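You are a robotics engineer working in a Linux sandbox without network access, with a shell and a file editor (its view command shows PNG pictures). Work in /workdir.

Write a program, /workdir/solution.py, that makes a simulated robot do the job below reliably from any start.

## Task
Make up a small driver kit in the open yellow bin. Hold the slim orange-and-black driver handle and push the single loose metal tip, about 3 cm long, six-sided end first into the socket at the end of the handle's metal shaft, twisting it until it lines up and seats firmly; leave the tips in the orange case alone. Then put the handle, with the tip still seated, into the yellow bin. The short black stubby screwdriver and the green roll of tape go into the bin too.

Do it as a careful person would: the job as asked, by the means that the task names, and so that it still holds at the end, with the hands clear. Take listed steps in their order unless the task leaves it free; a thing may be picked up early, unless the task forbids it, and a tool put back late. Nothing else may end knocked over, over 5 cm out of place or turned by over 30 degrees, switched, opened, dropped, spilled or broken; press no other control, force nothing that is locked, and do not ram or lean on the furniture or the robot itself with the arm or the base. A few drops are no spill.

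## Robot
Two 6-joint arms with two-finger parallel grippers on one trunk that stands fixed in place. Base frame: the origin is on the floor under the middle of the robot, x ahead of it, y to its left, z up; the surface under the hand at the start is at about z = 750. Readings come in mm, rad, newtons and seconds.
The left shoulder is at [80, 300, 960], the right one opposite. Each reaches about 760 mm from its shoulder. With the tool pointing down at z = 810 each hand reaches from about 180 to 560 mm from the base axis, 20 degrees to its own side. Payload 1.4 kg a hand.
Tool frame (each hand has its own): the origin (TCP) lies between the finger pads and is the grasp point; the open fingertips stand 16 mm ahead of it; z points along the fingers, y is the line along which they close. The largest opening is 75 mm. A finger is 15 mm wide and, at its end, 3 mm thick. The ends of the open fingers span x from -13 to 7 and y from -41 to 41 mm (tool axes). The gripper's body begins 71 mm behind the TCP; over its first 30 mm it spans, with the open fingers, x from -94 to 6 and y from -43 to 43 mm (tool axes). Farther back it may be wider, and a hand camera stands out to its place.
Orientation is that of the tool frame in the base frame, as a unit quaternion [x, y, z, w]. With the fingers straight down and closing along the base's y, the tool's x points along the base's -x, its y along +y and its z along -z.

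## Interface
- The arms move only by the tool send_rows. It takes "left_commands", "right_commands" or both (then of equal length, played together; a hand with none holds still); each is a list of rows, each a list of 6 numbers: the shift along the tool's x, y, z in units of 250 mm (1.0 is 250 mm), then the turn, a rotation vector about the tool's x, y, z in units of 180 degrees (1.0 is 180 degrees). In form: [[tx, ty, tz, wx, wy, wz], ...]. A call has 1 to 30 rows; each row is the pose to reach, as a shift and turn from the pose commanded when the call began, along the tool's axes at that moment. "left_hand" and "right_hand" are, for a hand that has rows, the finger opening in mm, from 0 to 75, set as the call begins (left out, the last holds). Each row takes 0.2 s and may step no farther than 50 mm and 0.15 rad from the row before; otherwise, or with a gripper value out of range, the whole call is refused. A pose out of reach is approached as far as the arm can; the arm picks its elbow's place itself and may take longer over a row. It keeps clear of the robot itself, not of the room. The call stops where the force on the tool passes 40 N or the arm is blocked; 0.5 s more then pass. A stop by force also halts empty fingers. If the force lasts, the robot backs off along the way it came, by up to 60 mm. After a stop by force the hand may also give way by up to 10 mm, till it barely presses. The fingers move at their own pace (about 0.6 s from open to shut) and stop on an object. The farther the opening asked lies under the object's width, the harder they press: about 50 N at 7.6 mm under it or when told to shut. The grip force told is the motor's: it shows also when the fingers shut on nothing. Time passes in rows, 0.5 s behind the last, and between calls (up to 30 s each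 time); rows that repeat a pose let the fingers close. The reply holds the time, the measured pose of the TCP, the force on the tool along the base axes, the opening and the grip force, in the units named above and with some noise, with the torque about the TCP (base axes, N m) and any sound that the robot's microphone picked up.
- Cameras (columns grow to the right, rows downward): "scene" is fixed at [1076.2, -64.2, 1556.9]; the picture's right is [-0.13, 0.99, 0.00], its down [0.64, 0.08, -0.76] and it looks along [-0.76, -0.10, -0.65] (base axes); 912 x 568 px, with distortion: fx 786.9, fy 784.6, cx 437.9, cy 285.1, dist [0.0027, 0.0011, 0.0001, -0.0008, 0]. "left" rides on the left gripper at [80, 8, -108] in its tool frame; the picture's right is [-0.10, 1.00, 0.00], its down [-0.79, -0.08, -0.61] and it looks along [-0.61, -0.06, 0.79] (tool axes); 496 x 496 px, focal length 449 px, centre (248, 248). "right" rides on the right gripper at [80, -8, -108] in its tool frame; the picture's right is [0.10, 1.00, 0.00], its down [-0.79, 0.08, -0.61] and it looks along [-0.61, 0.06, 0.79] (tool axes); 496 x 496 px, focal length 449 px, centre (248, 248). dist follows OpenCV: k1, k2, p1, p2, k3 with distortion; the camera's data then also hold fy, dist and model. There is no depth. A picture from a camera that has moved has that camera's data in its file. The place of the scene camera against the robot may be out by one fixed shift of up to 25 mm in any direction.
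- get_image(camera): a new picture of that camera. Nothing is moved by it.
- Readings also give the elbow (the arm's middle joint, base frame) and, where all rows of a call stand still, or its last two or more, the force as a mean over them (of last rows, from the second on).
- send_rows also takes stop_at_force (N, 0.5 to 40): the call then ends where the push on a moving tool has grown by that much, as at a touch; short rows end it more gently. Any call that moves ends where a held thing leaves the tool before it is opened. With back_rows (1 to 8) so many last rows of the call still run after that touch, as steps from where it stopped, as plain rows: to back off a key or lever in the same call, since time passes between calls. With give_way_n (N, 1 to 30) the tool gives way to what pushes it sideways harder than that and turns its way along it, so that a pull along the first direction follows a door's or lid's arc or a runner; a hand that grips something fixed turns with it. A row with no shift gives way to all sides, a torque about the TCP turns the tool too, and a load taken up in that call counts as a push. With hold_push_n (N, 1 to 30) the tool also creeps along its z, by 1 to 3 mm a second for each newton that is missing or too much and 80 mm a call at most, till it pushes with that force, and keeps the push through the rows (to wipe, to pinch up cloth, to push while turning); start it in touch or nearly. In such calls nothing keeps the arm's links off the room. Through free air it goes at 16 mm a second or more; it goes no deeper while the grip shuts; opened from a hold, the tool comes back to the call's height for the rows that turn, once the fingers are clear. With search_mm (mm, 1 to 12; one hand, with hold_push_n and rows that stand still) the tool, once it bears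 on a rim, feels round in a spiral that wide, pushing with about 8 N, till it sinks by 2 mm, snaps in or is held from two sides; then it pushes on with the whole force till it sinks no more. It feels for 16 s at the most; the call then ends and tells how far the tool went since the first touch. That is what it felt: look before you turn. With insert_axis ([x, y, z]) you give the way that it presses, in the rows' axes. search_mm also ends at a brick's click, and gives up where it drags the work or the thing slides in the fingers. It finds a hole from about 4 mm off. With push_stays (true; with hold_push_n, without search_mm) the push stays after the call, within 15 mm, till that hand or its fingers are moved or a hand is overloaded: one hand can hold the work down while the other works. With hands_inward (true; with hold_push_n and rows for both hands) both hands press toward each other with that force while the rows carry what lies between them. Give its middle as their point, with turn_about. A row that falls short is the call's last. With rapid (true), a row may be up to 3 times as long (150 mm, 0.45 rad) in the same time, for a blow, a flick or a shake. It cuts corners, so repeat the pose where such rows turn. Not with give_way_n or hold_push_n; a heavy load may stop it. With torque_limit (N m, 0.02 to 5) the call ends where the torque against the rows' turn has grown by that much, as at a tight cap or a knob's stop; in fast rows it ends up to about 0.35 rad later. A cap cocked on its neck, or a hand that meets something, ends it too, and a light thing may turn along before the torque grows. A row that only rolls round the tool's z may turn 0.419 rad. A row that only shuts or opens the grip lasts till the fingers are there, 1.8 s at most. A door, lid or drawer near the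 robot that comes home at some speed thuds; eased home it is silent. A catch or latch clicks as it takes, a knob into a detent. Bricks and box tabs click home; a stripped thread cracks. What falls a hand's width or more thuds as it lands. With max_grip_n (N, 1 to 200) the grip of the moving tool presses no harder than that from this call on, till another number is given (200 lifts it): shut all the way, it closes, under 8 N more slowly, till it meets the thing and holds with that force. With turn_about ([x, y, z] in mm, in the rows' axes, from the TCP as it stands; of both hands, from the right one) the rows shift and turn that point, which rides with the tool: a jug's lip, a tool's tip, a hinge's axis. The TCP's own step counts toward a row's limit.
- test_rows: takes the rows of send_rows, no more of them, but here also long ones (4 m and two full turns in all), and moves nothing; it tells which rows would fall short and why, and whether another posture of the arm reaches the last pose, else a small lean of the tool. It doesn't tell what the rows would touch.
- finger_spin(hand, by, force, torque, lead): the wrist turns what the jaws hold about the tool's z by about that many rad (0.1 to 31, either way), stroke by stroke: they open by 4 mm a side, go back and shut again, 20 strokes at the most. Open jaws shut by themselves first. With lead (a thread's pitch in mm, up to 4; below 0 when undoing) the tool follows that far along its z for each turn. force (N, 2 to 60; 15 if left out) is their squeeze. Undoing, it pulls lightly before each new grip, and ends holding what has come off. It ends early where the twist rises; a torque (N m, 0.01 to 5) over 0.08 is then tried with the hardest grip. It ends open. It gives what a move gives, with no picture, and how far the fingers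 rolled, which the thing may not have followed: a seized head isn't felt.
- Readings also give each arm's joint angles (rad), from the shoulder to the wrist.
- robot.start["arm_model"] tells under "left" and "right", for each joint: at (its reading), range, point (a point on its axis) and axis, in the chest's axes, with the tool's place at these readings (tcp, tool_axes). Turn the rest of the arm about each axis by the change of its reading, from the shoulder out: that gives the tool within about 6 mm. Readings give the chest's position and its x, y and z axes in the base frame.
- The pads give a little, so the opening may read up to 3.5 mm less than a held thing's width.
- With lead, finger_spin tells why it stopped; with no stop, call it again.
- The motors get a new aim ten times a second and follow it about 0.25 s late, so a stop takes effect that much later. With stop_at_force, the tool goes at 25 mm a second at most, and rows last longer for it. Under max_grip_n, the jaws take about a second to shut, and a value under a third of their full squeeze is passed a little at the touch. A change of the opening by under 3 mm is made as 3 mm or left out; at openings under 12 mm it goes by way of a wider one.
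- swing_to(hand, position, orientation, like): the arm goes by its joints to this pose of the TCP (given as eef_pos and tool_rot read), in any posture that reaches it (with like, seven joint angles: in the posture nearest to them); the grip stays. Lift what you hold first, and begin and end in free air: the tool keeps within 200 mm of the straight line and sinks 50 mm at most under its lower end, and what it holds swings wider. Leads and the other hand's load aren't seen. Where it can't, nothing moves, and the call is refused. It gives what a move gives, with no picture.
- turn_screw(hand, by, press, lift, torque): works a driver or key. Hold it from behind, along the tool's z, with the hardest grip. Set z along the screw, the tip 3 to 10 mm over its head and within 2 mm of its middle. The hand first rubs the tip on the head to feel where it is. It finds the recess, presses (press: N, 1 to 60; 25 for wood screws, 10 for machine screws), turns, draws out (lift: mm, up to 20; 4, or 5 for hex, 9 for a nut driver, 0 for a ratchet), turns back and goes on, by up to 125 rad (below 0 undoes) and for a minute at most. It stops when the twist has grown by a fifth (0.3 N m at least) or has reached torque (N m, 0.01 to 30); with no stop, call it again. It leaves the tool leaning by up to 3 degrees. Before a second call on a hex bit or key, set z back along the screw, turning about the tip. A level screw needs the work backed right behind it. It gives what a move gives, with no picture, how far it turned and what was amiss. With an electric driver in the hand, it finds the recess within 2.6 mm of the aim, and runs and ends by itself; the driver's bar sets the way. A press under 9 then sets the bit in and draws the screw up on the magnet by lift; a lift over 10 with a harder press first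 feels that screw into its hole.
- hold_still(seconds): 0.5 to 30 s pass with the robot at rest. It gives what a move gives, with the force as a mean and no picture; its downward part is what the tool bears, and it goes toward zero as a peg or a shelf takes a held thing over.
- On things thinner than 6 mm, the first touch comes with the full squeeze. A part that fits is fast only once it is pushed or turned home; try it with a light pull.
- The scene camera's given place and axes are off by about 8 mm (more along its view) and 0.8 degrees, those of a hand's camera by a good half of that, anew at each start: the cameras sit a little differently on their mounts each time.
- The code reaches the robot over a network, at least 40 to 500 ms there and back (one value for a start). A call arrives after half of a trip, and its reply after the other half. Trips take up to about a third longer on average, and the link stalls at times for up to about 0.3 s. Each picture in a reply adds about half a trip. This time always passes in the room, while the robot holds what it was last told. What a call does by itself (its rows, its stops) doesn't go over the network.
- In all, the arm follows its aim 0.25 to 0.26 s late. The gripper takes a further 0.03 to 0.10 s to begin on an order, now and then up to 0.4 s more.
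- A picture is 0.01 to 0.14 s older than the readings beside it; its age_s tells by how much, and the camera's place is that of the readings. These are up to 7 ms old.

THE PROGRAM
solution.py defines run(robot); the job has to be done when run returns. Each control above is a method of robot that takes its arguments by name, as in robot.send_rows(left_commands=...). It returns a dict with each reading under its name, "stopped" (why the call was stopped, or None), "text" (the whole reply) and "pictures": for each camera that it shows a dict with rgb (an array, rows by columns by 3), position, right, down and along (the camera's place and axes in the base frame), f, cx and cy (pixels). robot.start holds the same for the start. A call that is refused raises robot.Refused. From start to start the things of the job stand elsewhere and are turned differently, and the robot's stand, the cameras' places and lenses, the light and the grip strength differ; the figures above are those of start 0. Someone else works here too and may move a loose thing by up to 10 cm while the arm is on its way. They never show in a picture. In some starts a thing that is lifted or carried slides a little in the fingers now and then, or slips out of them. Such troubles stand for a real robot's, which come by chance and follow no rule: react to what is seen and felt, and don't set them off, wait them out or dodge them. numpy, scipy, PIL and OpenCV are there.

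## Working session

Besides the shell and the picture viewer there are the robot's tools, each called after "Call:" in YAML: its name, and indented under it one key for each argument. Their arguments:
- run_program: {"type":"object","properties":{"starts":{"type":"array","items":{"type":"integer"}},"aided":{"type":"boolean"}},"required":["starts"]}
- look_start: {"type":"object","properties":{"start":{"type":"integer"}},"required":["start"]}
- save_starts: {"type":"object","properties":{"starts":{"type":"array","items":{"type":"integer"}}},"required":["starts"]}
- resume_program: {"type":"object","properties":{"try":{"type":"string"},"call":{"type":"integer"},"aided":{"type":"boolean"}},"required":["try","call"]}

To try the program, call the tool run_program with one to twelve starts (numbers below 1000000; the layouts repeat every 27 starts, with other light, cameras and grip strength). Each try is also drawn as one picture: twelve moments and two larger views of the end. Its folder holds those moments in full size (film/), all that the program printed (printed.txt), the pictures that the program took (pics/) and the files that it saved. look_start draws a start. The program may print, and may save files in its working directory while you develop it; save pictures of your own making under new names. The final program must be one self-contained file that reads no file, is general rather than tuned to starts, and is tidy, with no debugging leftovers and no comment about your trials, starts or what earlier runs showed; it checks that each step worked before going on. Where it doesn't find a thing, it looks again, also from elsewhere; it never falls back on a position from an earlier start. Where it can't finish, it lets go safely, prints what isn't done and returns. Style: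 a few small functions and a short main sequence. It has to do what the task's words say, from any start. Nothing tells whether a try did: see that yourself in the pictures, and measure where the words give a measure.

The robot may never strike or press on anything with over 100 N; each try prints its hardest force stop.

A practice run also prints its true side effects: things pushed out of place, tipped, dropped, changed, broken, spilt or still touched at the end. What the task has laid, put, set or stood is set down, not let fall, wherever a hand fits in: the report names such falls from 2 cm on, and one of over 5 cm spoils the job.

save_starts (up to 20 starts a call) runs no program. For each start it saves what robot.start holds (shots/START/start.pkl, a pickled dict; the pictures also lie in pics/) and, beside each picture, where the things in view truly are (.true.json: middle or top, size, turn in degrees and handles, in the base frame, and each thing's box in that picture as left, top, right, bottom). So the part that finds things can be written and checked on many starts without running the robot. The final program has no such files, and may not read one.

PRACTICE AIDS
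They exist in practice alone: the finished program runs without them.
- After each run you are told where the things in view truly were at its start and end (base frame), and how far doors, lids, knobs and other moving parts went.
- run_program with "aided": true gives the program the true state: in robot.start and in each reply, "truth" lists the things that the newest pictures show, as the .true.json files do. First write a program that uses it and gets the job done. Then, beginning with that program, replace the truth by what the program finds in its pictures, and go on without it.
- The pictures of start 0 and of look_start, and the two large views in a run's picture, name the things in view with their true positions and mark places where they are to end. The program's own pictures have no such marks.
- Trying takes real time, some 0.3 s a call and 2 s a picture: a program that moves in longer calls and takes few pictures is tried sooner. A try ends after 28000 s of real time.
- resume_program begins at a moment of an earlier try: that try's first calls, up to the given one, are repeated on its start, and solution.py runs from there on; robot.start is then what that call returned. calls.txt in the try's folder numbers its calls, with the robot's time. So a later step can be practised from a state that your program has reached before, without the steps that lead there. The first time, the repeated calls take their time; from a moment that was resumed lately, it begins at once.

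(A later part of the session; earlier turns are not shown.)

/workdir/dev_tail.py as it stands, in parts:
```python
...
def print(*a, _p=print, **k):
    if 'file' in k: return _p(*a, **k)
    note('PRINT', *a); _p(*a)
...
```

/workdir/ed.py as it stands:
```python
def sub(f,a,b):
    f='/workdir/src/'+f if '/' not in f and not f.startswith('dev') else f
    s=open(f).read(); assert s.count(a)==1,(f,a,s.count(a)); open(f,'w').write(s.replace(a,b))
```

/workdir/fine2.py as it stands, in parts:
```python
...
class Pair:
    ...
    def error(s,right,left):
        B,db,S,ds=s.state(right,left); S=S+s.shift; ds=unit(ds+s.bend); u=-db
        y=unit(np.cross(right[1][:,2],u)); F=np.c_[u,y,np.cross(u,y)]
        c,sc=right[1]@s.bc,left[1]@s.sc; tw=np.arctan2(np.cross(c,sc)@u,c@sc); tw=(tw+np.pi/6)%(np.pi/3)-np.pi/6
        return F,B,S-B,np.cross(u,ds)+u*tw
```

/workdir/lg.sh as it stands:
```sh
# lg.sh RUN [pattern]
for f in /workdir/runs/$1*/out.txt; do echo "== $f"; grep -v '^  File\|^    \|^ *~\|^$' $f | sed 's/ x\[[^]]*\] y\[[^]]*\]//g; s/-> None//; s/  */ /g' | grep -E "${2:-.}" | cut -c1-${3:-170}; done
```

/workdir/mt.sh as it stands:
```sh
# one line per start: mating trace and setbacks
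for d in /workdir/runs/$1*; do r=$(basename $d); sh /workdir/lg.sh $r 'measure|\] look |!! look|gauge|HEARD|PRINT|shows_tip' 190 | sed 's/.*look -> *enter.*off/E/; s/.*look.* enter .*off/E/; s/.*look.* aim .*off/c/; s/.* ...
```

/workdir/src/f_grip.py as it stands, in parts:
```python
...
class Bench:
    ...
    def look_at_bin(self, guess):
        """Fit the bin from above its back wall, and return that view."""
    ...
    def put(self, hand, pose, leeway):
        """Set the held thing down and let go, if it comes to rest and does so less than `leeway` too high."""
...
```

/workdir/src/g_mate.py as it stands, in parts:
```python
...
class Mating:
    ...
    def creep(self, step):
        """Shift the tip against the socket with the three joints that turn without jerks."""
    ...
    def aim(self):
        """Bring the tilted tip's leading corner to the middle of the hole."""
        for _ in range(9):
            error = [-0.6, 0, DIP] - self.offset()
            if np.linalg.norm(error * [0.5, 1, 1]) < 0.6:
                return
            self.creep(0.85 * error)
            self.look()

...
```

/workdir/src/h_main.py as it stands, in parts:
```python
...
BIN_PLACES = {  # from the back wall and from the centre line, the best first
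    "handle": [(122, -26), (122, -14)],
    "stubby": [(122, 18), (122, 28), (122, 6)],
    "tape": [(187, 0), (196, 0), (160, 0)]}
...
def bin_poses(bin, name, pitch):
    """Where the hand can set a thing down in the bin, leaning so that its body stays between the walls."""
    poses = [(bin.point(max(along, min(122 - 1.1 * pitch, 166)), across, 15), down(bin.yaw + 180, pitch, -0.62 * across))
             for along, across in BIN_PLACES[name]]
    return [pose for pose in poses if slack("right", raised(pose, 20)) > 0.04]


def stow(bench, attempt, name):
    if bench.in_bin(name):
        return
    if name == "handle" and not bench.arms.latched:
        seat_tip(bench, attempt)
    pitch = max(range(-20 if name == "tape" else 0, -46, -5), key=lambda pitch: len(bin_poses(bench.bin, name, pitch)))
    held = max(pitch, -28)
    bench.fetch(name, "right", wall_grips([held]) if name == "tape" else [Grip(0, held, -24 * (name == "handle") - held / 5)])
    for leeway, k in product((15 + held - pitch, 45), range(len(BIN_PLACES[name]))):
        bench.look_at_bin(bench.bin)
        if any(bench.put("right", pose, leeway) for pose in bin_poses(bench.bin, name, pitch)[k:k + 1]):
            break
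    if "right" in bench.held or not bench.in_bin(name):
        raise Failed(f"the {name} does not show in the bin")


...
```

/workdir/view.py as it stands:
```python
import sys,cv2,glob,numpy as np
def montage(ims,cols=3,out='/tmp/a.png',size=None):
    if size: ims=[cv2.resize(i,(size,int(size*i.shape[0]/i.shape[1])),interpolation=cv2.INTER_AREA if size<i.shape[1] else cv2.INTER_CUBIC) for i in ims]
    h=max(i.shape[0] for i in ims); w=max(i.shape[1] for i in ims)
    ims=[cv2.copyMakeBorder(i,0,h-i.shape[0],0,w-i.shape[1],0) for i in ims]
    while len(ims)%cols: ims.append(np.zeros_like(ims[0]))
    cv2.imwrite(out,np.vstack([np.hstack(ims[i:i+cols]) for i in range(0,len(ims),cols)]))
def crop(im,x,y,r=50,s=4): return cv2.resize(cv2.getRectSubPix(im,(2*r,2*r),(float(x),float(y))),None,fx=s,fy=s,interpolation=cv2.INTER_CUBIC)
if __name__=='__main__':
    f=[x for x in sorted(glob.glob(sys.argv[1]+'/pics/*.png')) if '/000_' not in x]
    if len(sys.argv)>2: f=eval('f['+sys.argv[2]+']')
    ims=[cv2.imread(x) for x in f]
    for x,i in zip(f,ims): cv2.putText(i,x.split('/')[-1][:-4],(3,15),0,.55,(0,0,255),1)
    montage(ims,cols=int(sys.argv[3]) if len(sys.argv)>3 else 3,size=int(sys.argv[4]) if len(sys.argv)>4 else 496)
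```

Call:
run_program:
  starts: [116,117,118,119,120,121,122,123]

```text
start 116: the program ran to its end; ended at 666 s after 334 calls; force stops 0; side effects: none; picture: runs/070_start116/film.png
truly, at the start (base frame, mm): bit handle middle [520.0, 100.0, 759.0], turned -90.0 degrees; parts bin middle [557.0, -328.0, 816.0], turned 91.0 degrees; insulating tape middle [548.0, 9.0, 759.0], turned -2.0 degrees; stubby screwdriver middle [457.0, 259.0, 766.0], turned 118.0 degrees; T10 star bit middle [480.0, -115.0, 752.0], turned -90.0 degrees; tweezers leg middle [652.0, 253.0, 754.0], turned to -0.0 degrees (shut 0.0, open 6.0); tweezers middle [658.0, 256.0, 754.0], turned 90.0 degrees; steel parts dish middle [730.0, 300.0, 759.0], turned 86.0 degrees; soldering iron plug middle [715.0, -470.0, 807.0], turned 90.0 degrees; soldering iron cord middle [831.0, -277.0, 778.0]
truly, at the end (base frame, mm): bit handle middle [549.0, -363.0, 763.0], turned -88.0 degrees; parts bin middle [558.0, -326.0, 813.0], turned 92.0 degrees; insulating tape middle [630.0, -342.0, 763.0], turned -54.0 degrees; stubby screwdriver middle [550.0, -300.0, 770.0], turned -180.0 degrees; T10 star bit middle [495.0, -364.0, 763.0], turned -88.0 degrees; soldering iron plug middle [715.0, -470.0, 807.0], turned 90.0 degrees
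truly, parts that move: tweezers leg turns from 0 (shut) to 6 (open) degrees: -0 at the start, -0 to -0 on the way, -0 at the end; bench socket switch turns from -14 (shut) to 14 (open) degrees: -14 at the start, -14 to -14 on the way, -14 at the end; disc drive eject button slides from 0 (shut) to 2 (open) mm: -0 at the start, -0 to -0 on the way, -0 at the end; disc drive tray slides from 0 (shut) to 95 (open) mm: 0 at the start, 0 to 0 on the way, 0 at the end; bit case lid turns from 0 (shut) to 180 (open) degrees: 180 at the start, 180 to 180 on the way, 180 at the end
Setback: the handle does not show in the bin.

start 117: the program ran to its end; ended at 718 s after 358 calls; force stops 0; side effects: none; picture: runs/070_start117/film.png
truly, at the start (base frame, mm): bit handle middle [470.0, 200.0, 759.0], turned -90.0 degrees; parts bin middle [507.0, -228.0, 816.0], turned 91.0 degrees; insulating tape middle [472.0, 128.0, 759.0], turned 85.0 degrees; stubby screwdriver middle [416.0, 439.0, 766.0], turned -131.0 degrees; tweezers leg middle [602.0, 353.0, 754.0], turned to -0.0 degrees (shut 0.0, open 6.0); tweezers middle [608.0, 356.0, 754.0], turned 90.0 degrees; steel parts dish middle [680.0, 400.0, 759.0], turned 86.0 degrees; T10 star bit middle [430.0, -15.0, 752.0], turned -90.0 degrees; soldering iron plug middle [665.0, -370.0, 807.0], turned 90.0 degrees; bench socket switch middle [665.0, -449.0, 789.0], turned to -14.0 degrees (shut -14.0, open 14.0)
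truly, at the end (base frame, mm): bit handle middle [488.0, -272.0, 763.0], turned -90.0 degrees; parts bin middle [511.0, -236.0, 812.0], turned 89.0 degrees; insulating tape middle [587.0, -233.0, 767.0], turned 101.0 degrees; soldering iron plug middle [665.0, -370.0, 807.0], turned 90.0 degrees; bench socket switch middle [665.0, -449.0, 789.0], turned to -14.0 degrees (shut -14.0, open 14.0)
truly, parts that move: tweezers leg turns from 0 (shut) to 6 (open) degrees: -0 at the start, -0 to -0 on the way, -0 at the end; bench socket switch turns from -14 (shut) to 14 (open) degrees: -14 at the start, -14 to -14 on the way, -14 at the end; disc drive tray slides from 0 (shut) to 95 (open) mm: 0 at the start, 0 to 0 on the way, 0 at the end; disc drive eject button slides from 0 (shut) to 2 (open) mm: -0 at the start, -0 to -0 on the way, -0 at the end; bit case lid turns from 0 (shut) to 180 (open) degrees: 180 at the start, 180 to 180 on the way, 180 at the end

start 118: the program ran to its end; ended at 789 s after 331 calls; force stops 0; side effects: none; picture: runs/070_start118/film.png
truly, at the start (base frame, mm): bit handle middle [470.0, 200.0, 759.0], turned -90.0 degrees; parts bin middle [507.0, -228.0, 816.0], turned 91.0 degrees; insulating tape middle [542.0, 61.0, 759.0], turned -81.0 degrees; stubby screwdriver middle [569.0, 478.0, 766.0], turned -3.0 degrees; tweezers leg middle [602.0, 353.0, 754.0], turned to -0.0 degrees (shut 0.0, open 6.0); tweezers middle [608.0, 356.0, 754.0], turned 90.0 degrees; steel parts dish middle [680.0, 400.0, 759.0], turned 86.0 degrees; T10 star bit middle [430.0, -15.0, 752.0], turned -90.0 degrees; soldering iron plug middle [665.0, -370.0, 807.0], turned 90.0 degrees; small plastic cup middle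 [650.0, 580.0, 772.0], turned 90.0 degrees; bench socket switch middle [665.0, -449.0, 789.0], turned to -14.0 degrees (shut -14.0, open 14.0); foam swab middle [668.0, 634.0, 753.0], turned 1.0 degrees
truly, at the end (base frame, mm): bit handle middle [481.0, -259.0, 763.0], turned -91.0 degrees; parts bin middle [509.0, -228.0, 812.0], turned 91.0 degrees; insulating tape middle [574.0, -217.0, 763.0], turned -88.0 degrees; tweezers leg middle [602.0, 353.0, 754.0], turned to -0.0 degrees (shut 0.0, open 6.0); tweezers middle [608.0, 356.0, 754.0], turned 90.0 degrees; soldering iron plug middle [665.0, -370.0, 807.0], turned 90.0 degrees; bench socket switch middle [665.0, -449.0, 789.0], turned to -14.0 degrees (shut -14.0, open 14.0); small plastic cup middle [650.0, 580.0, 772.0], turned 90.0 degrees; steel parts dish middle [680.0, 400.0, 759.0], turned 86.0 degrees
truly, parts that move: tweezers leg turns from 0 (shut) to 6 (open) degrees: -0 at the start, -0 to -0 on the way, -0 at the end; bench socket switch turns from -14 (shut) to 14 (open) degrees: -14 at the start, -14 to -14 on the way, -14 at the end; disc drive tray slides from 0 (shut) to 95 (open) mm: 0 at the start, 0 to 0 on the way, 0 at the end; disc drive eject button slides from 0 (shut) to 2 (open) mm: -0 at the start, -0 to -0 on the way, -0 at the end; bit case lid turns from 0 (shut) to 180 (open) degrees: 180 at the start, 180 to 180 on the way, 180 at the end; multimeter dial turns from 0 (shut) to 120 (open) degrees: 0 at the start, 0 to 0 on the way, 0 at the end; fan rotor turns from 0 (shut) to 360 (open) degrees: 0 at the start, 0 to 0 on the way, 0 at the end

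start 119: the program ran to its end; ended at 591 s after 282 calls; force stops 0; side effects: none; picture: runs/070_start119/film.png
truly, at the start (base frame, mm): bit handle middle [420.0, 0.0, 759.0], turned -90.0 degrees; parts bin middle [457.0, -428.0, 816.0], turned 91.0 degrees; insulating tape middle [333.0, -70.0, 759.0], turned 172.0 degrees; stubby screwdriver middle [502.0, 74.0, 766.0], turned -118.0 degrees; T10 star bit middle [380.0, -215.0, 752.0], turned -90.0 degrees; small plastic cup middle [600.0, 380.0, 772.0], turned 90.0 degrees; tweezers leg middle [552.0, 153.0, 754.0], turned to -0.0 degrees (shut 0.0, open 6.0); tweezers middle [558.0, 156.0, 754.0], turned 90.0 degrees; steel parts dish middle [630.0, 200.0, 759.0], turned 86.0 degrees; soldering iron cord middle [731.0, -377.0, 778.0]; soldering iron plug middle [615.0, -570.0, 807.0], turned 90.0 degrees; disc drive tray middle [733.0, -404.0, 764.0], slid to 0.0 (shut 0.0, open 95.0); laptop bottom shell middle [731.0, -117.0, 775.0], turned 90.0 degrees; disc drive middle [744.0, -407.0, 765.0], turned 97.0 degrees; palm rest middle [752.0, -411.0, 756.0], turned 90.0 degrees; laptop display middle [746.0, -131.0, 758.0], turned 90.0 degrees
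truly, at the end (base frame, mm): bit handle middle [437.0, -459.0, 763.0], turned -88.0 degrees; parts bin middle [459.0, -426.0, 812.0], turned 91.0 degrees; insulating tape middle [530.0, -443.0, 763.0], turned -159.0 degrees; stubby screwdriver middle [434.0, -402.0, 770.0], turned -179.0 degrees; soldering iron plug middle [615.0, -570.0, 807.0], turned 90.0 degrees; bench socket switch middle [615.0, -649.0, 789.0], turned to -14.0 degrees (shut -14.0, open 14.0)
truly, parts that move: tweezers leg turns from 0 (shut) to 6 (open) degrees: -0 at the start, -0 to -0 on the way, -0 at the end; disc drive tray slides from 0 (shut) to 95 (open) mm: 0 at the start, 0 to 0 on the way, 0 at the end; bench socket switch turns from -14 (shut) to 14 (open) degrees: -14 at the start, -14 to -14 on the way, -14 at the end; disc drive eject button slides from 0 (shut) to 2 (open) mm: -0 at the start, -0 to -0 on the way, -0 at the end; bit case lid turns from 0 (shut) to 180 (open) degrees: 180 at the start, 180 to 180 on the way, 180 at the end; fan rotor turns from 0 (shut) to 360 (open) degrees: 0 at the start, 0 to 0 on the way, 0 at the end; multimeter dial turns from 0 (shut) to 120 (open) degrees: 0 at the start, 0 to 0 on the way, 0 at the end

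start 120: the program ran to its end; ended at 693 s after 288 calls; force stops 0; side effects: none; picture: runs/070_start120/film.png
truly, at the start (base frame, mm): bit handle middle [420.0, 100.0, 759.0], turned -90.0 degrees; parts bin middle [457.0, -328.0, 816.0], turned 91.0 degrees; insulating tape middle [374.0, -55.0, 759.0], turned -93.0 degrees; stubby screwdriver middle [472.0, 374.0, 766.0], turned -163.0 degrees; tweezers leg middle [552.0, 253.0, 754.0], turned to -0.0 degrees (shut 0.0, open 6.0); tweezers middle [558.0, 256.0, 754.0], turned 90.0 degrees; T10 star bit middle [380.0, -115.0, 752.0], turned -90.0 degrees; steel parts dish middle [630.0, 300.0, 759.0], turned 86.0 degrees; soldering iron plug middle [615.0, -470.0, 807.0], turned 90.0 degrees; modem card middle [778.0, 265.0, 754.0], turned 78.0 degrees; bench socket switch middle [615.0, -549.0, 789.0], turned to -14.0 degrees (shut -14.0, open 14.0); laptop speaker middle [783.0, 224.0, 756.0], turned 105.0 degrees; soldering iron cord middle [731.0, -277.0, 778.0]; bit case lid middle [815.0, 247.0, 753.0], turned to 180.0 degrees (shut 0.0, open 180.0); disc drive tray middle [733.0, -304.0, 764.0], slid to 0.0 (shut 0.0, open 95.0)
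truly, at the end (base frame, mm): bit handle middle [447.0, -329.0, 763.0], turned -91.0 degrees; parts bin middle [461.0, -315.0, 812.0], turned 89.0 degrees; insulating tape middle [535.0, -316.0, 767.0], turned -60.0 degrees; stubby screwdriver middle [454.0, -277.0, 770.0], turned -178.0 degrees; soldering iron plug middle [615.0, -470.0, 807.0], turned 90.0 degrees; tweezers leg middle [552.0, 253.0, 754.0], turned to -0.0 degrees (shut 0.0, open 6.0); bench socket switch middle [615.0, -549.0, 789.0], turned to -14.0 degrees (shut -14.0, open 14.0); tweezers middle [558.0, 256.0, 754.0], turned 90.0 degrees; steel parts dish middle [630.0, 300.0, 759.0], turned 86.0 degrees
truly, parts that move: tweezers leg turns from 0 (shut) to 6 (open) degrees: -0 at the start, -0 to -0 on the way, -0 at the end; bench socket switch turns from -14 (shut) to 14 (open) degrees: -14 at the start, -14 to -14 on the way, -14 at the end; bit case lid turns from 0 (shut) to 180 (open) degrees: 180 at the start, 180 to 180 on the way, 180 at the end; disc drive tray slides from 0 (shut) to 95 (open) mm: 0 at the start, 0 to 0 on the way, 0 at the end; disc drive eject button slides from 0 (shut) to 2 (open) mm: -0 at the start, -0 to -0 on the way, -0 at the end; multimeter dial turns from 0 (shut) to 120 (open) degrees: 0 at the start, 0 to 0 on the way, 0 at the end

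start 121: the program ran to its end; ended at 666 s after 283 calls; force stops 0; side effects: none; picture: runs/070_start121/film.png
truly, at the start (base frame, mm): bit handle middle [420.0, 50.0, 759.0], turned -90.0 degrees; parts bin middle [456.0, -376.0, 814.0], turned 89.0 degrees; insulating tape middle [307.0, 83.0, 759.0], turned -69.0 degrees; stubby screwdriver middle [407.0, 186.0, 766.0], turned 56.0 degrees; T10 star bit middle [380.0, -165.0, 752.0], turned -90.0 degrees; tweezers leg middle [552.0, 203.0, 754.0], turned to -0.0 degrees (shut 0.0, open 6.0); tweezers middle [558.0, 206.0, 754.0], turned 90.0 degrees; small plastic cup middle [600.0, 430.0, 772.0], turned 90.0 degrees; steel parts dish middle [630.0, 250.0, 759.0], turned 86.0 degrees; foam swab middle [618.0, 484.0, 753.0], turned 1.0 degrees; disc drive eject button middle [679.0, -378.0, 765.0], slid to -0.0 (shut 0.0, open 2.0); soldering iron cord middle [731.0, -327.0, 777.0]; disc drive tray middle [733.0, -354.0, 764.0], slid to 0.0 (shut 0.0, open 95.0); disc drive middle [744.0, -357.0, 765.0], turned 97.0 degrees; palm rest middle [752.0, -361.0, 756.0], turned 90.0 degrees; multimeter middle [662.0, 550.0, 770.0], turned 90.0 degrees
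truly, at the end (base frame, mm): bit handle middle [439.0, -400.0, 763.0], turned -92.0 degrees; parts bin middle [457.0, -373.0, 813.0], turned 89.0 degrees; insulating tape middle [531.0, -389.0, 764.0], turned -37.0 degrees; stubby screwdriver middle [439.0, -348.0, 770.0], turned -180.0 degrees; small plastic cup middle [600.0, 430.0, 772.0], turned 90.0 degrees; soldering iron plug middle [615.0, -520.0, 807.0], turned 90.0 degrees; foam swab middle [618.0, 484.0, 753.0], turned 1.0 degrees; bench socket switch middle [615.0, -599.0, 789.0], turned to -14.0 degrees (shut -14.0, open 14.0); tweezers leg middle [552.0, 203.0, 754.0], turned to -0.0 degrees (shut 0.0, open 6.0); tweezers middle [558.0, 206.0, 754.0], turned 90.0 degrees; multimeter middle [662.0, 550.0, 770.0], turned 90.0 degrees; steel parts dish middle [630.0, 250.0, 759.0], turned 86.0 degrees
truly, parts that move: tweezers leg turns from 0 (shut) to 6 (open) degrees: -0 at the start, -0 to -0 on the way, -0 at the end; disc drive eject button slides from 0 (shut) to 2 (open) mm: -0 at the start, -0 to -0 on the way, -0 at the end; disc drive tray slides from 0 (shut) to 95 (open) mm: 0 at the start, 0 to 0 on the way, 0 at the end; bench socket switch turns from -14 (shut) to 14 (open) degrees: -14 at the start, -14 to -14 on the way, -14 at the end; bit case lid turns from 0 (shut) to 180 (open) degrees: 180 at the start, 180 to 180 on the way, 180 at the end

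start 122: the program ran to its end; ended at 708 s after 352 calls; force stops 0; side effects: none; picture: runs/070_start122/film.png
truly, at the start (base frame, mm): bit handle middle [420.0, 100.0, 759.0], turned -90.0 degrees; parts bin middle [457.0, -328.0, 816.0], turned 91.0 degrees; insulating tape middle [315.0, 127.0, 759.0], turned 105.0 degrees; stubby screwdriver middle [445.0, 323.0, 766.0], turned -142.0 degrees; tweezers leg middle [552.0, 253.0, 754.0], turned to -0.0 degrees (shut 0.0, open 6.0); tweezers middle [558.0, 256.0, 754.0], turned 90.0 degrees; T10 star bit middle [380.0, -115.0, 752.0], turned -90.0 degrees; steel parts dish middle [630.0, 300.0, 759.0], turned 86.0 degrees; small plastic cup middle [600.0, 480.0, 772.0], turned 90.0 degrees; foam swab middle [618.0, 534.0, 753.0], turned 1.0 degrees; soldering iron plug middle [615.0, -470.0, 807.0], turned 90.0 degrees; modem card middle [778.0, 265.0, 754.0], turned 78.0 degrees; bench socket switch middle [615.0, -549.0, 789.0], turned to -14.0 degrees (shut -14.0, open 14.0); laptop speaker middle [783.0, 224.0, 756.0], turned 105.0 degrees; multimeter middle [662.0, 600.0, 770.0], turned 90.0 degrees; multimeter dial middle [669.0, 600.0, 783.0], turned to 0.0 degrees (shut 0.0, open 120.0)
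truly, at the end (base frame, mm): bit handle middle [434.0, -358.0, 763.0], turned -89.0 degrees; parts bin middle [457.0, -327.0, 813.0], turned 91.0 degrees; insulating tape middle [535.0, -346.0, 764.0], turned 109.0 degrees; stubby screwdriver middle [436.0, -312.0, 770.0], turned 179.0 degrees; soldering iron plug middle [615.0, -470.0, 807.0], turned 90.0 degrees; small plastic cup middle [600.0, 480.0, 772.0], turned 90.0 degrees; bench socket switch middle [615.0, -549.0, 789.0], turned to -14.0 degrees (shut -14.0, open 14.0); tweezers leg middle [552.0, 253.0, 754.0], turned to -0.0 degrees (shut 0.0, open 6.0); foam swab middle [618.0, 534.0, 753.0], turned 1.0 degrees; tweezers middle [558.0, 256.0, 754.0], turned 90.0 degrees; steel parts dish middle [630.0, 300.0, 759.0], turned 86.0 degrees; multimeter dial middle [669.0, 600.0, 783.0], turned to 0.0 degrees (shut 0.0, open 120.0); multimeter middle [662.0, 600.0, 770.0], turned 90.0 degrees
truly, parts that move: tweezers leg turns from 0 (shut) to 6 (open) degrees: -0 at the start, -0 to -0 on the way, -0 at the end; bench socket switch turns from -14 (shut) to 14 (open) degrees: -14 at the start, -14 to -14 on the way, -14 at the end; multimeter dial turns from 0 (shut) to 120 (open) degrees: 0 at the start, 0 to 0 on the way, 0 at the end; disc drive tray slides from 0 (shut) to 95 (open) mm: 0 at the start, 0 to 0 on the way, 0 at the end; disc drive eject button slides from 0 (shut) to 2 (open) mm: -0 at the start, -0 to -0 on the way, -0 at the end; bit case lid turns from 0 (shut) to 180 (open) degrees: 180 at the start, 180 to 180 on the way, 180 at the end
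Setback: a part is hidden from the camera.

start 123: the program ran to its end; ended at 581 s after 294 calls; force stops 0; side effects: none; picture: runs/070_start123/film.png
truly, at the start (base frame, mm): bit handle middle [420.0, 100.0, 759.0], turned -90.0 degrees; parts bin middle [457.0, -328.0, 816.0], turned 91.0 degrees; insulating tape middle [300.0, -19.0, 759.0], turned -126.0 degrees; stubby screwdriver middle [388.0, 178.0, 766.0], turned -121.0 degrees; tweezers leg middle [552.0, 253.0, 754.0], turned to -0.0 degrees (shut 0.0, open 6.0); tweezers middle [558.0, 256.0, 754.0], turned 90.0 degrees; T10 star bit middle [380.0, -115.0, 752.0], turned -90.0 degrees; steel parts dish middle [630.0, 300.0, 759.0], turned 86.0 degrees; small plastic cup middle [600.0, 480.0, 772.0], turned 90.0 degrees; foam swab middle [618.0, 534.0, 753.0], turned 1.0 degrees; soldering iron plug middle [615.0, -470.0, 807.0], turned 90.0 degrees; modem card middle [778.0, 265.0, 754.0], turned 78.0 degrees; bench socket switch middle [615.0, -549.0, 789.0], turned to -14.0 degrees (shut -14.0, open 14.0); laptop speaker middle [783.0, 224.0, 756.0], turned 105.0 degrees; multimeter middle [662.0, 600.0, 770.0], turned 90.0 degrees; multimeter dial middle [669.0, 600.0, 783.0], turned to 0.0 degrees (shut 0.0, open 120.0)
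truly, at the end (base frame, mm): bit handle middle [443.0, -351.0, 763.0], turned -90.0 degrees; parts bin middle [458.0, -325.0, 812.0], turned 92.0 degrees; insulating tape middle [531.0, -343.0, 763.0], turned -104.0 degrees; stubby screwdriver middle [444.0, -297.0, 770.0], turned -180.0 degrees; soldering iron plug middle [615.0, -470.0, 807.0], turned 90.0 degrees; small plastic cup middle [600.0, 480.0, 772.0], turned 90.0 degrees; foam swab middle [618.0, 534.0, 753.0], turned 1.0 degrees; bench socket switch middle [615.0, -549.0, 789.0], turned to -14.0 degrees (shut -14.0, open 14.0); tweezers leg middle [552.0, 253.0, 754.0], turned to -0.0 degrees (shut 0.0, open 6.0); tweezers middle [558.0, 256.0, 754.0], turned 90.0 degrees; steel parts dish middle [630.0, 300.0, 759.0], turned 86.0 degrees; multimeter dial middle [669.0, 600.0, 783.0], turned to 0.0 degrees (shut 0.0, open 120.0); multimeter middle [662.0, 600.0, 770.0], turned 90.0 degrees
truly, parts that move: tweezers leg turns from 0 (shut) to 6 (open) degrees: -0 at the start, -0 to -0 on the way, -0 at the end; bench socket switch turns from -14 (shut) to 14 (open) degrees: -14 at the start, -14 to -14 on the way, -14 at the end; multimeter dial turns from 0 (shut) to 120 (open) degrees: 0 at the start, 0 to 0 on the way, 0 at the end; disc drive tray slides from 0 (shut) to 95 (open) mm: 0 at the start, 0 to 0 on the way, 0 at the end; disc drive eject button slides from 0 (shut) to 2 (open) mm: -0 at the start, -0 to -0 on the way, -0 at the end; bit case lid turns from 0 (shut) to 180 (open) degrees: 180 at the start, 180 to 180 on the way, 180 at the end
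```

```bash
cd /workdir; sh mt.sh 070 420; cat > endv.py <<'E'
from lv import *
ims=[]
for d in sorted(glob.glob('runs/'+sys.argv[1]+'*')):
    f=sorted(glob.glob(d+'/pics/*right*.png'))[-1]; im=cv2.imread(f)[0:400,48:448].copy(); cv2.putText(im,d[-8:],(2,14),0,.55,(0,0,255),2); ims.append(im)
montage(ims,4)
E
python endv.py 070; sh lg.sh 070_start116 'put|in_bin|PRINT|fit_bin' 140 | head -20;  sh lg.sh 070_start122 '!!' 140
```

```text
070_start116 M(45.1 f59.9 t19.5 0.) M(44.9 f61.5 t19.5 0.) P [-8.1 0.2 -3.] c [-2.4 -0.2 -2.4] c [-0.8 1.3 -2.6] c [-1.2 -0.5 -3.3] c [-0.9 -1.1 -2.1] c [-0.8 -0.7 -2.2] c [-0.9 -1.2 -1.8] c [-0.7 -0.8 -2.1] c [-0.8 0.3 -2.3] E [1.5 -0.1 0.2] E [3.7 0. 0.3] g7.19 snap g12.47 S True !! the handle does not show in the bin. 

070_start117 M(45.7 f60.3 t18.5 -30.) M(46.5 f65.8 t18.5 0.) P [-5.8 2.3 -4.2] P [-7. -1. -1.9] c [-2.6 -1.1 -1.2] c [-1.7 1.3 -2.1] c [-1.3 0.8 -2.] c [-0.5 -0.7 -1.5] c [-0.4 -0.5 -1.5] c [-0.4 -0.4 -1.5] c [-0.4 -0.5 -1.7] c [-0.8 -0.4 -2.8] c [-0.7 0.8 -2.9] E [1.7 -0.1 -0.] E [3.4 -0.1 -0.] g6.89 g8.73 snap g11.93 S True 

070_start118 M(46.3 f59.2 t20.3 -30.) M(47.3 f62. t20.3 -30.) P [-7.5 -2.2 3.] P [-5.6 0.5 -2.8] c [-1.6 3. -1.7] c [-1.6 -1.2 -3.4] c [-0.4 0.1 -2.3] E [1.7 0.2 -0.4] E [3.2 0.3 -0.4] g7.31 g11.02 snap g12.68 S True 

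070_start119 M(45.9 f58.2 t18.7 -30.) M(45.1 f59.5 t18.7 -30.) P [-6.8 3.9 -8.7] P [-7.9 -0.4 -0.6] c [-1.8 -0.5 -1.2] c [-1.5 -0.4 -1.5] c [-1.1 -0.1 -1.9] E [1.6 0.1 -0.2] E [1.9 0. 0.1] E [4.2 0. 0.2] g7.23 snap g12.14 S True 

070_start120 M(47.2 f62.8 t19.7 -30.) M(48.8 f62.1 t19.7 -30.) P [-8.9 -3.4 4.7] P [-5.1 -0.9 -3.4] c [-0.4 -0.8 -5.] c [-0.5 -0.7 -3.1] c [-0.3 0.2 -2.1] E [2. 0.5 -0.8] E [2.7 0.3 -0.5] g6.98 g8.97 snap g12.87 S True 

070_start121 M(39.1 f63.8 t19.9 -30.) M(37.5 f64.5 t20.7 0.) P [-6.9 -1. -6.1] P [-7.5 2.3 -0.3] c [-1.4 -1.1 -1.9] c [-0.2 -1.2 -2.2] c [-0. -0.5 -2.2] c [0. -0. -2.1] E [2.7 0.5 0.1] g8.19 g9.73 snap g13.74 S True 

070_start122 M(44.4 f59. t18.7 -30.) M(43.2 f59.1 t18.7 -30.) P [-6.9 0.9 -3.7] c [-0.6 -2.1 -6.5] c [-0.2 -2.2 -6.4] c [0.1 -2.3 -6.4] c [0.1 -2.5 -6.3] c [0. -2.6 -6.2] c [0.2 -2.5 -6.3] c [0.3 -2.5 -6.2] c [0.5 -2.4 -6.2] c [0.5 -2.5 -6.1] - !! a part is hidden from the camera. M(44.3 f58. t18.9 -0.) M(43.7 f59.2 t18.9 0.) P [-7.7 0.7 -2.9] c [-4. -0.6 -2.8] c [-0.7 -1.5 -2.4] c [-0.7 -0. -1.7] E [1.5 0.1 0.2] E [

070_start123 M(43.8 f56. t17.7 -30.) M(42.3 f58.8 t18.1 -30.) P [-6.3 -1.5 5.4] P [-5.4 -0.7 -2.2] c [-1.7 -0.2 -3.] c [-0.5 -0.7 -3.6] c [-0.9 0.4 -3.2] c [-0.3 -0.1 -2.4] E [2. -0.1 -0.4] E [4.1 0. -0.5] g7.83 snap g12.24 S True 

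== /workdir/runs/070_start116/out.txt
[10] fit_bin bin[ 560. -360.] -77.7 -> (bin[ 559. -356.9] -68.6, 0.71) 
[10] fit_bin bin[ 560. -360.] -32.7 -> (bin[ 575.8 -346.4] 0.3, 0.95) 
[10] fit_bin bin[ 560. -360.] 12.3 -> (bin[ 575.3 -346.1] 0.4, 0.95) 
 [13] fit_bin bin[ 575.3 -346.1] 0.4 [ 469.4 -346.1 979.5] -> (bin[ 549.3 -325.6] 4.7, 0.98) 
[13] in_bin handle -> False 
 [129] put left [446.5 -33.9 765. ] 14
 [161] fit_bin bin[ 549.3 -325.6] 4.7 [ 448.7 -331.5 973.7] -> (bin[ 553.9 -328.1] 3.9, 0.93) 
 [164] fit_bin bin[ 553.9 -328.1] 3.9 [ 449.4 -333.8 974.5] -> (bin[ 555.1 -328.1] 3.6, 0.94) 
 [167] fit_bin bin[ 555.1 -328.1] 3.6 [ 452.7 -335.4 978.6] -> (bin[ 556.7 -329. ] 3.3, 0.94) 
 [170] fit_bin bin[ 556.7 -329. ] 3.3 [ 453.9 -335.7 978.5] -> (bin[ 557.6 -329.2] 3.3, 0.94) 
[170] PRINT Setback: the handle does not show in the bin.
[174] in_bin handle -> False 
 [183] put right [446. -17.3 765. ] 14
 [211] fit_bin bin[ 557.6 -329.2] 3.3 [ 456.2 -334.4 975.7] -> (bin[ 555.4 -328.6] 3.6, 0.93) 
[211] put right [ 572.5 -353.6 768. ] 15
 [222] fit_bin bin[ 555.4 -328.6] 3.6 [ 455.3 -332.2 976.1] -> (bin[ 552.1 -328.1] 3.9, 0.97) 
[222] in_bin handle -> True 
[222] in_bin stubby -> False 
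 [246] put left [420. 20. 765.] 14
== /workdir/runs/070_start122/out.txt
[114] !! look Failed('a part is hidden from the camera')
```

View /tmp/a.png

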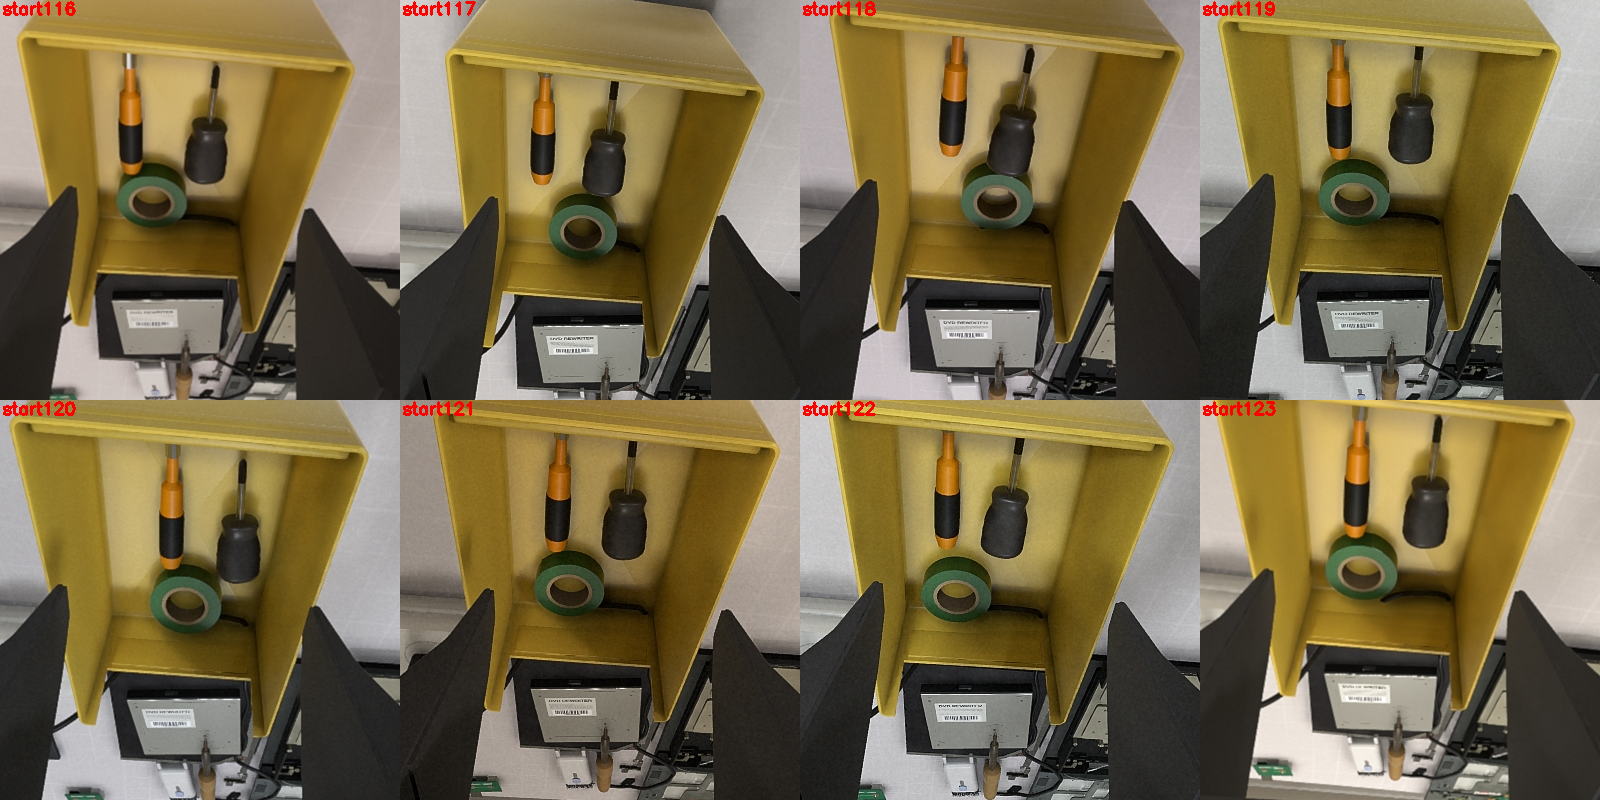

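```bash
cd /workdir && cat > /tmp/e.py <<'E'
from ed import sub
sub('g_mate.py','''                return
            self.creep(0.85 * error)''','''                return
            error[0] -= np.clip(np.linalg.norm(error[1:]) - 1.5, 0, 3)  # keep off the face while far from the middle
            self.creep(0.85 * error)''')
sub('h_main.py','''def stow(bench, attempt, name):''','''def best_pitch(bin, name):
    """The most upright pitch of the hand at which it reaches most of a thing's places in the bin."""
    return max(range(-20 if name == "tape" else 0, -46, -5), key=lambda pitch: len(bin_poses(bin, name, pitch)))


def stow(bench, attempt, name):''')
sub('h_main.py','''    pitch = max(range(-20 if name == "tape" else 0, -46, -5), key=lambda pitch: len(bin_poses(bench.bin, name, pitch)))
    held = max(pitch, -28)
''','''    held = max(best_pitch(bench.bin, name), -28)
''')
sub('h_main.py','''    for leeway, k in product((15 + held - pitch, 45), range(len(BIN_PLACES[name]))):
        bench.look_at_bin(bench.bin)
        if any(bench.put("right", pose, leeway) for pose in bin_poses(bench.bin, name, pitch)[k:k + 1]):
            break
''','''    for leeway, k in product((15, 45), range(len(BIN_PLACES[name]))):
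        bench.look_at_bin(bench.bin)
        pitch = min(held, best_pitch(bench.bin, name))
        poses = bin_poses(bench.bin, name, pitch)
        if k < len(poses) and bench.put("right", poses[k], max(leeway, 15 + held - pitch)):
            break
''')
E
PYTHONPATH=$PYTHONPATH:. python /tmp/e.py; ls runs/070_start118 runs/070_start118/film
```

```text
runs/070_start118:
calls.txt
film
film.png
log.pkl
out.txt
pics
printed.txt
solution.py

runs/070_start118/film:
00_0s.png
01_20s.png
02_63s.png
03_104s.png
04_150s.png
05_191s.png
06_254s.png
07_315s.png
08_398s.png
09_507s.png
10_670s.png
11_789s.png
```

View /workdir/runs/070_start118/film.png

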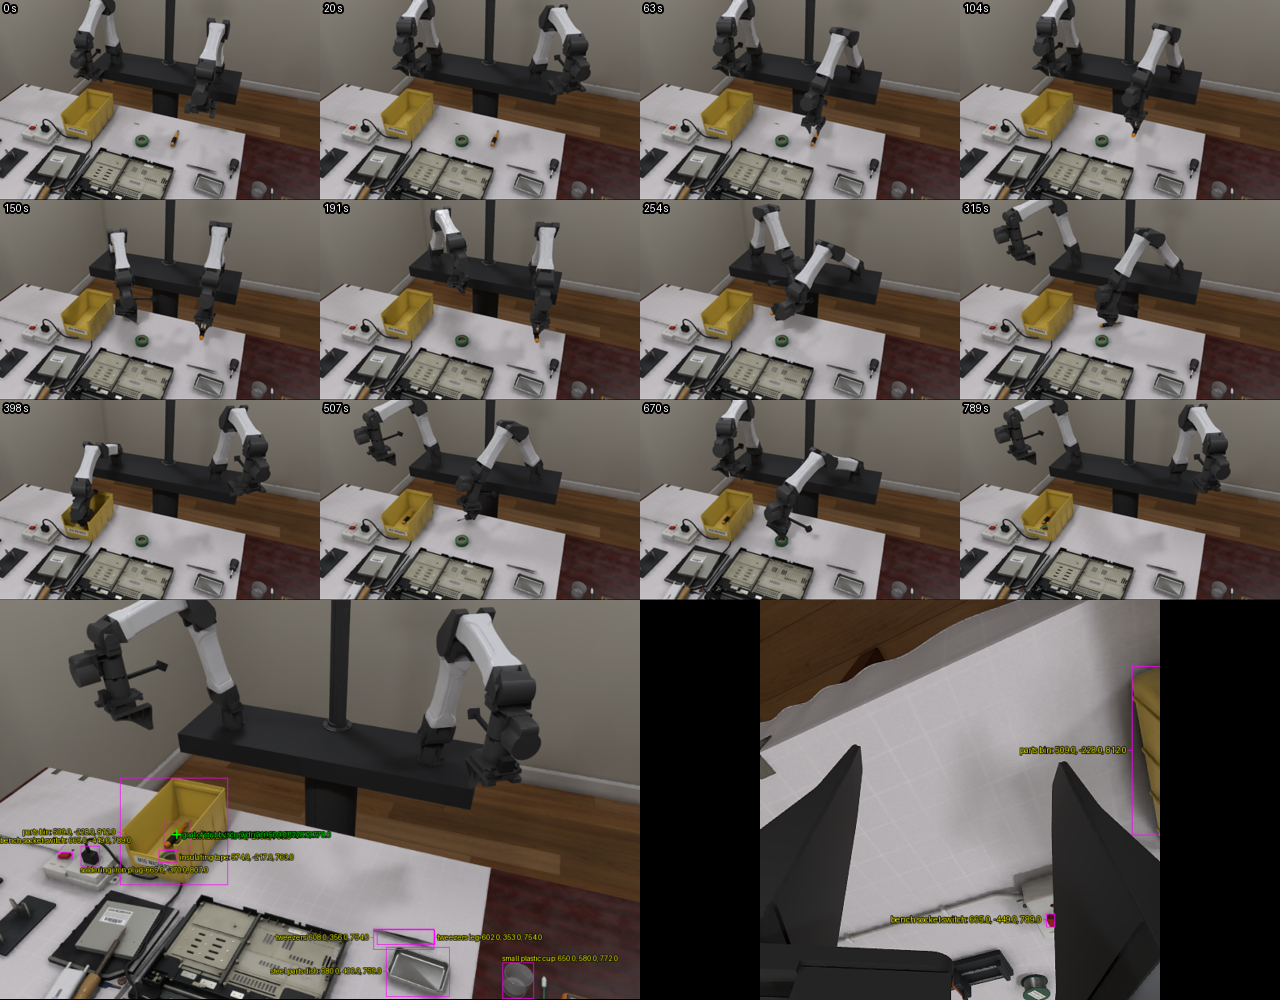

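```bash
cd /workdir && cat > endv.py <<'E'
from lv import *
ims=[]
for d in sorted(glob.glob('runs/'+sys.argv[1]+'*')):
    im=cv2.imread(sorted(glob.glob(d+'/film/*.png'))[-1]); h=cv2.cvtColor(im,cv2.COLOR_BGR2HSV).astype(int)
    y=cv2.GaussianBlur(((h[...,0]>19)&(h[...,0]<32)&(h[...,1]>130)&(h[...,2]>70)).astype(np.float32),(0,0),20); r,c=np.unravel_index(y.argmax(),y.shape)
    a=crop(im,c,r,66,3); cv2.putText(a,d[-8:],(2,14),0,.55,(0,0,255),2); ims.append(a)
print(im.shape); montage(ims,4)
E
python endv.py 070
```

```text
(400, 640, 3)
```

View /tmp/a.png

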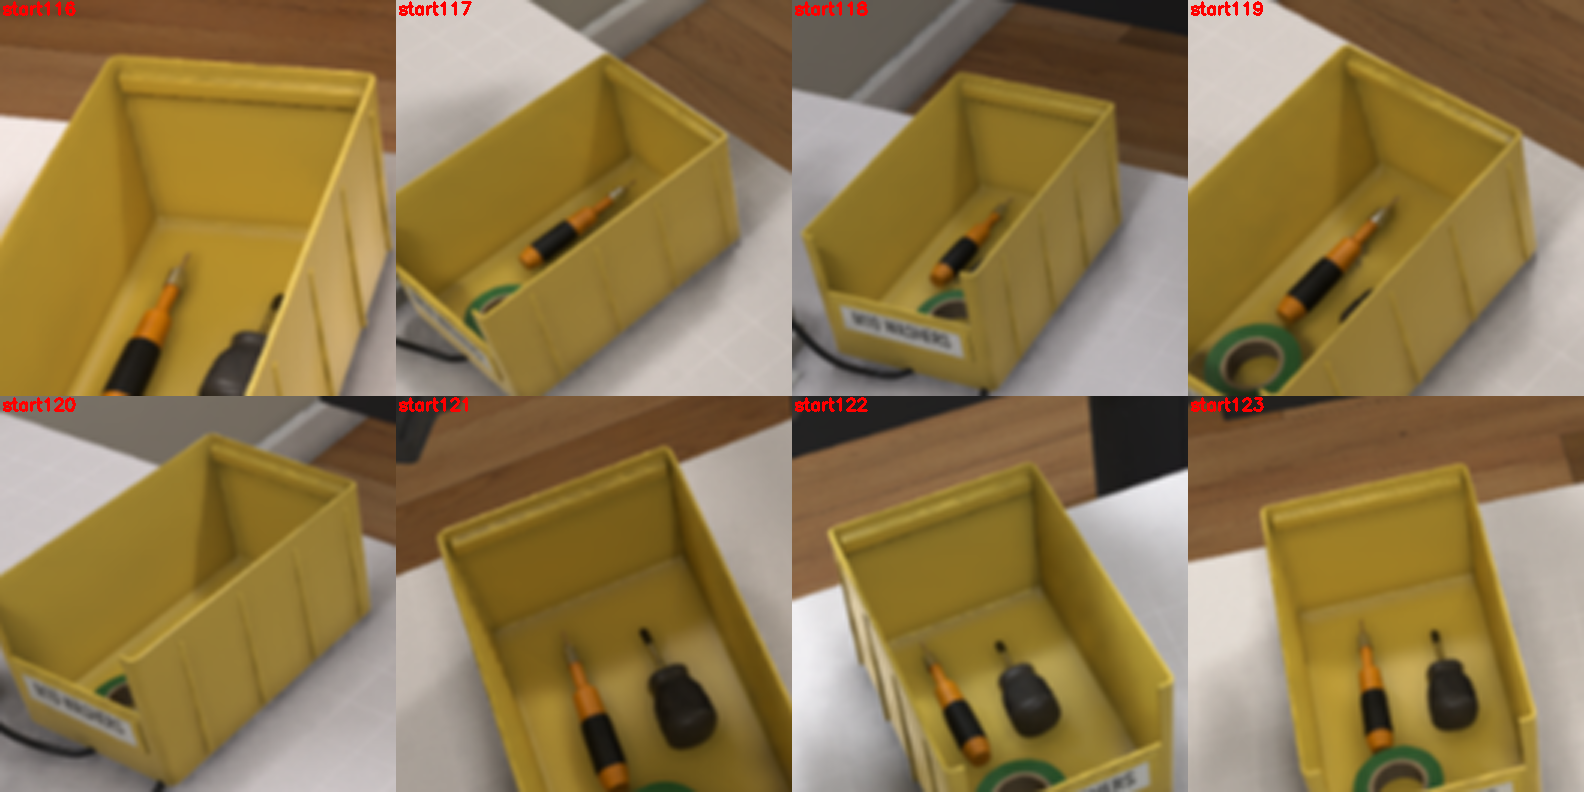

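```bash
cd /workdir && cp -r src src_bak1 && sh build.sh && python - <<'E'
import ast,re,collections
s=open('solution.py').read(); t=ast.parse(s)
use=collections.Counter()
for n in ast.walk(t):
    if isinstance(n,ast.Name) and isinstance(n.ctx,ast.Load): use[n.id]+=1
    if isinstance(n,ast.Attribute) and isinstance(n.ctx,ast.Load): use[n.attr]+=1
defs=[]
for n in ast.walk(t):
    if isinstance(n,(ast.FunctionDef,ast.ClassDef)): defs.append(n.name)
    if isinstance(n,ast.Name) and isinstance(n.ctx,ast.Store): defs.append(n.id)
    if isinstance(n,ast.Attribute) and isinstance(n.ctx,ast.Store): defs.append(n.attr)
print('unused',{d for d in defs if not use[d]})
print('once',sorted({n.name for n in ast.walk(t) if isinstance(n,ast.FunctionDef) and use[n.name]==1}))
print('long',[(i+1,len(l)) for i,l in enumerate(s.split('\n')) if len(l)>120])
F=[n for n in ast.walk(t) if isinstance(n,ast.FunctionDef)]
print(len(F),'functions; biggest',sorted([(n.end_lineno-n.lineno+1,n.name) for n in F])[-10:])
print('no doc',[n.name for n in F if not ast.get_docstring(n) and n.end_lineno-n.lineno>4])
E
cat build.sh
```

```text
1478 solution.py
unused {'__init__', 'run', '_'}
once ['align', 'any_grips', 'approach', 'bright_brass', 'bring_near', 'calibrate', 'choose_grip', 'covers', 'creep', 'drive', 'enter', 'examine', 'find', 'find_hole', 'fingertips', 'guesses', 'hover', 'let_go', 'mask_fingers', 'measure_socket', 'measure_tip', 'meet', 'meeting_places', 'pick', 'recover', 'seat', 'seat_tip', 'shows_tip', 'sight_tip', 'stow', 'withdraw']
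long [(103, 123), (502, 125), (876, 123), (1059, 122), (1429, 121), (1445, 126)]
164 functions; biggest [(17, 'meeting_places'), (17, 'seat'), (18, 'find_hole'), (18, 'fit_rod'), (18, 'meet'), (20, 'fetch'), (20, 'settle'), (21, 'choose_place'), (21, 'examine'), (22, 'fit_bin')]
no doc ['inverse', 'refine', 'seat_tip', 'stow', 'run', 'rows', 'follow', '__init__', 'pixel', 'outline', '__init__', 'calibrate', 'view', '__init__', 'travel', 'find_bin', 'guesses', 'find', 'check_hold', 'pick', 'lay_down', 'clearness', 'seat']
cd /workdir; cat src/*.py > solution.py; [ "$1" = dev ] && cat dev_tail.py >> solution.py; python -m py_compile solution.py && wc -l solution.py
```

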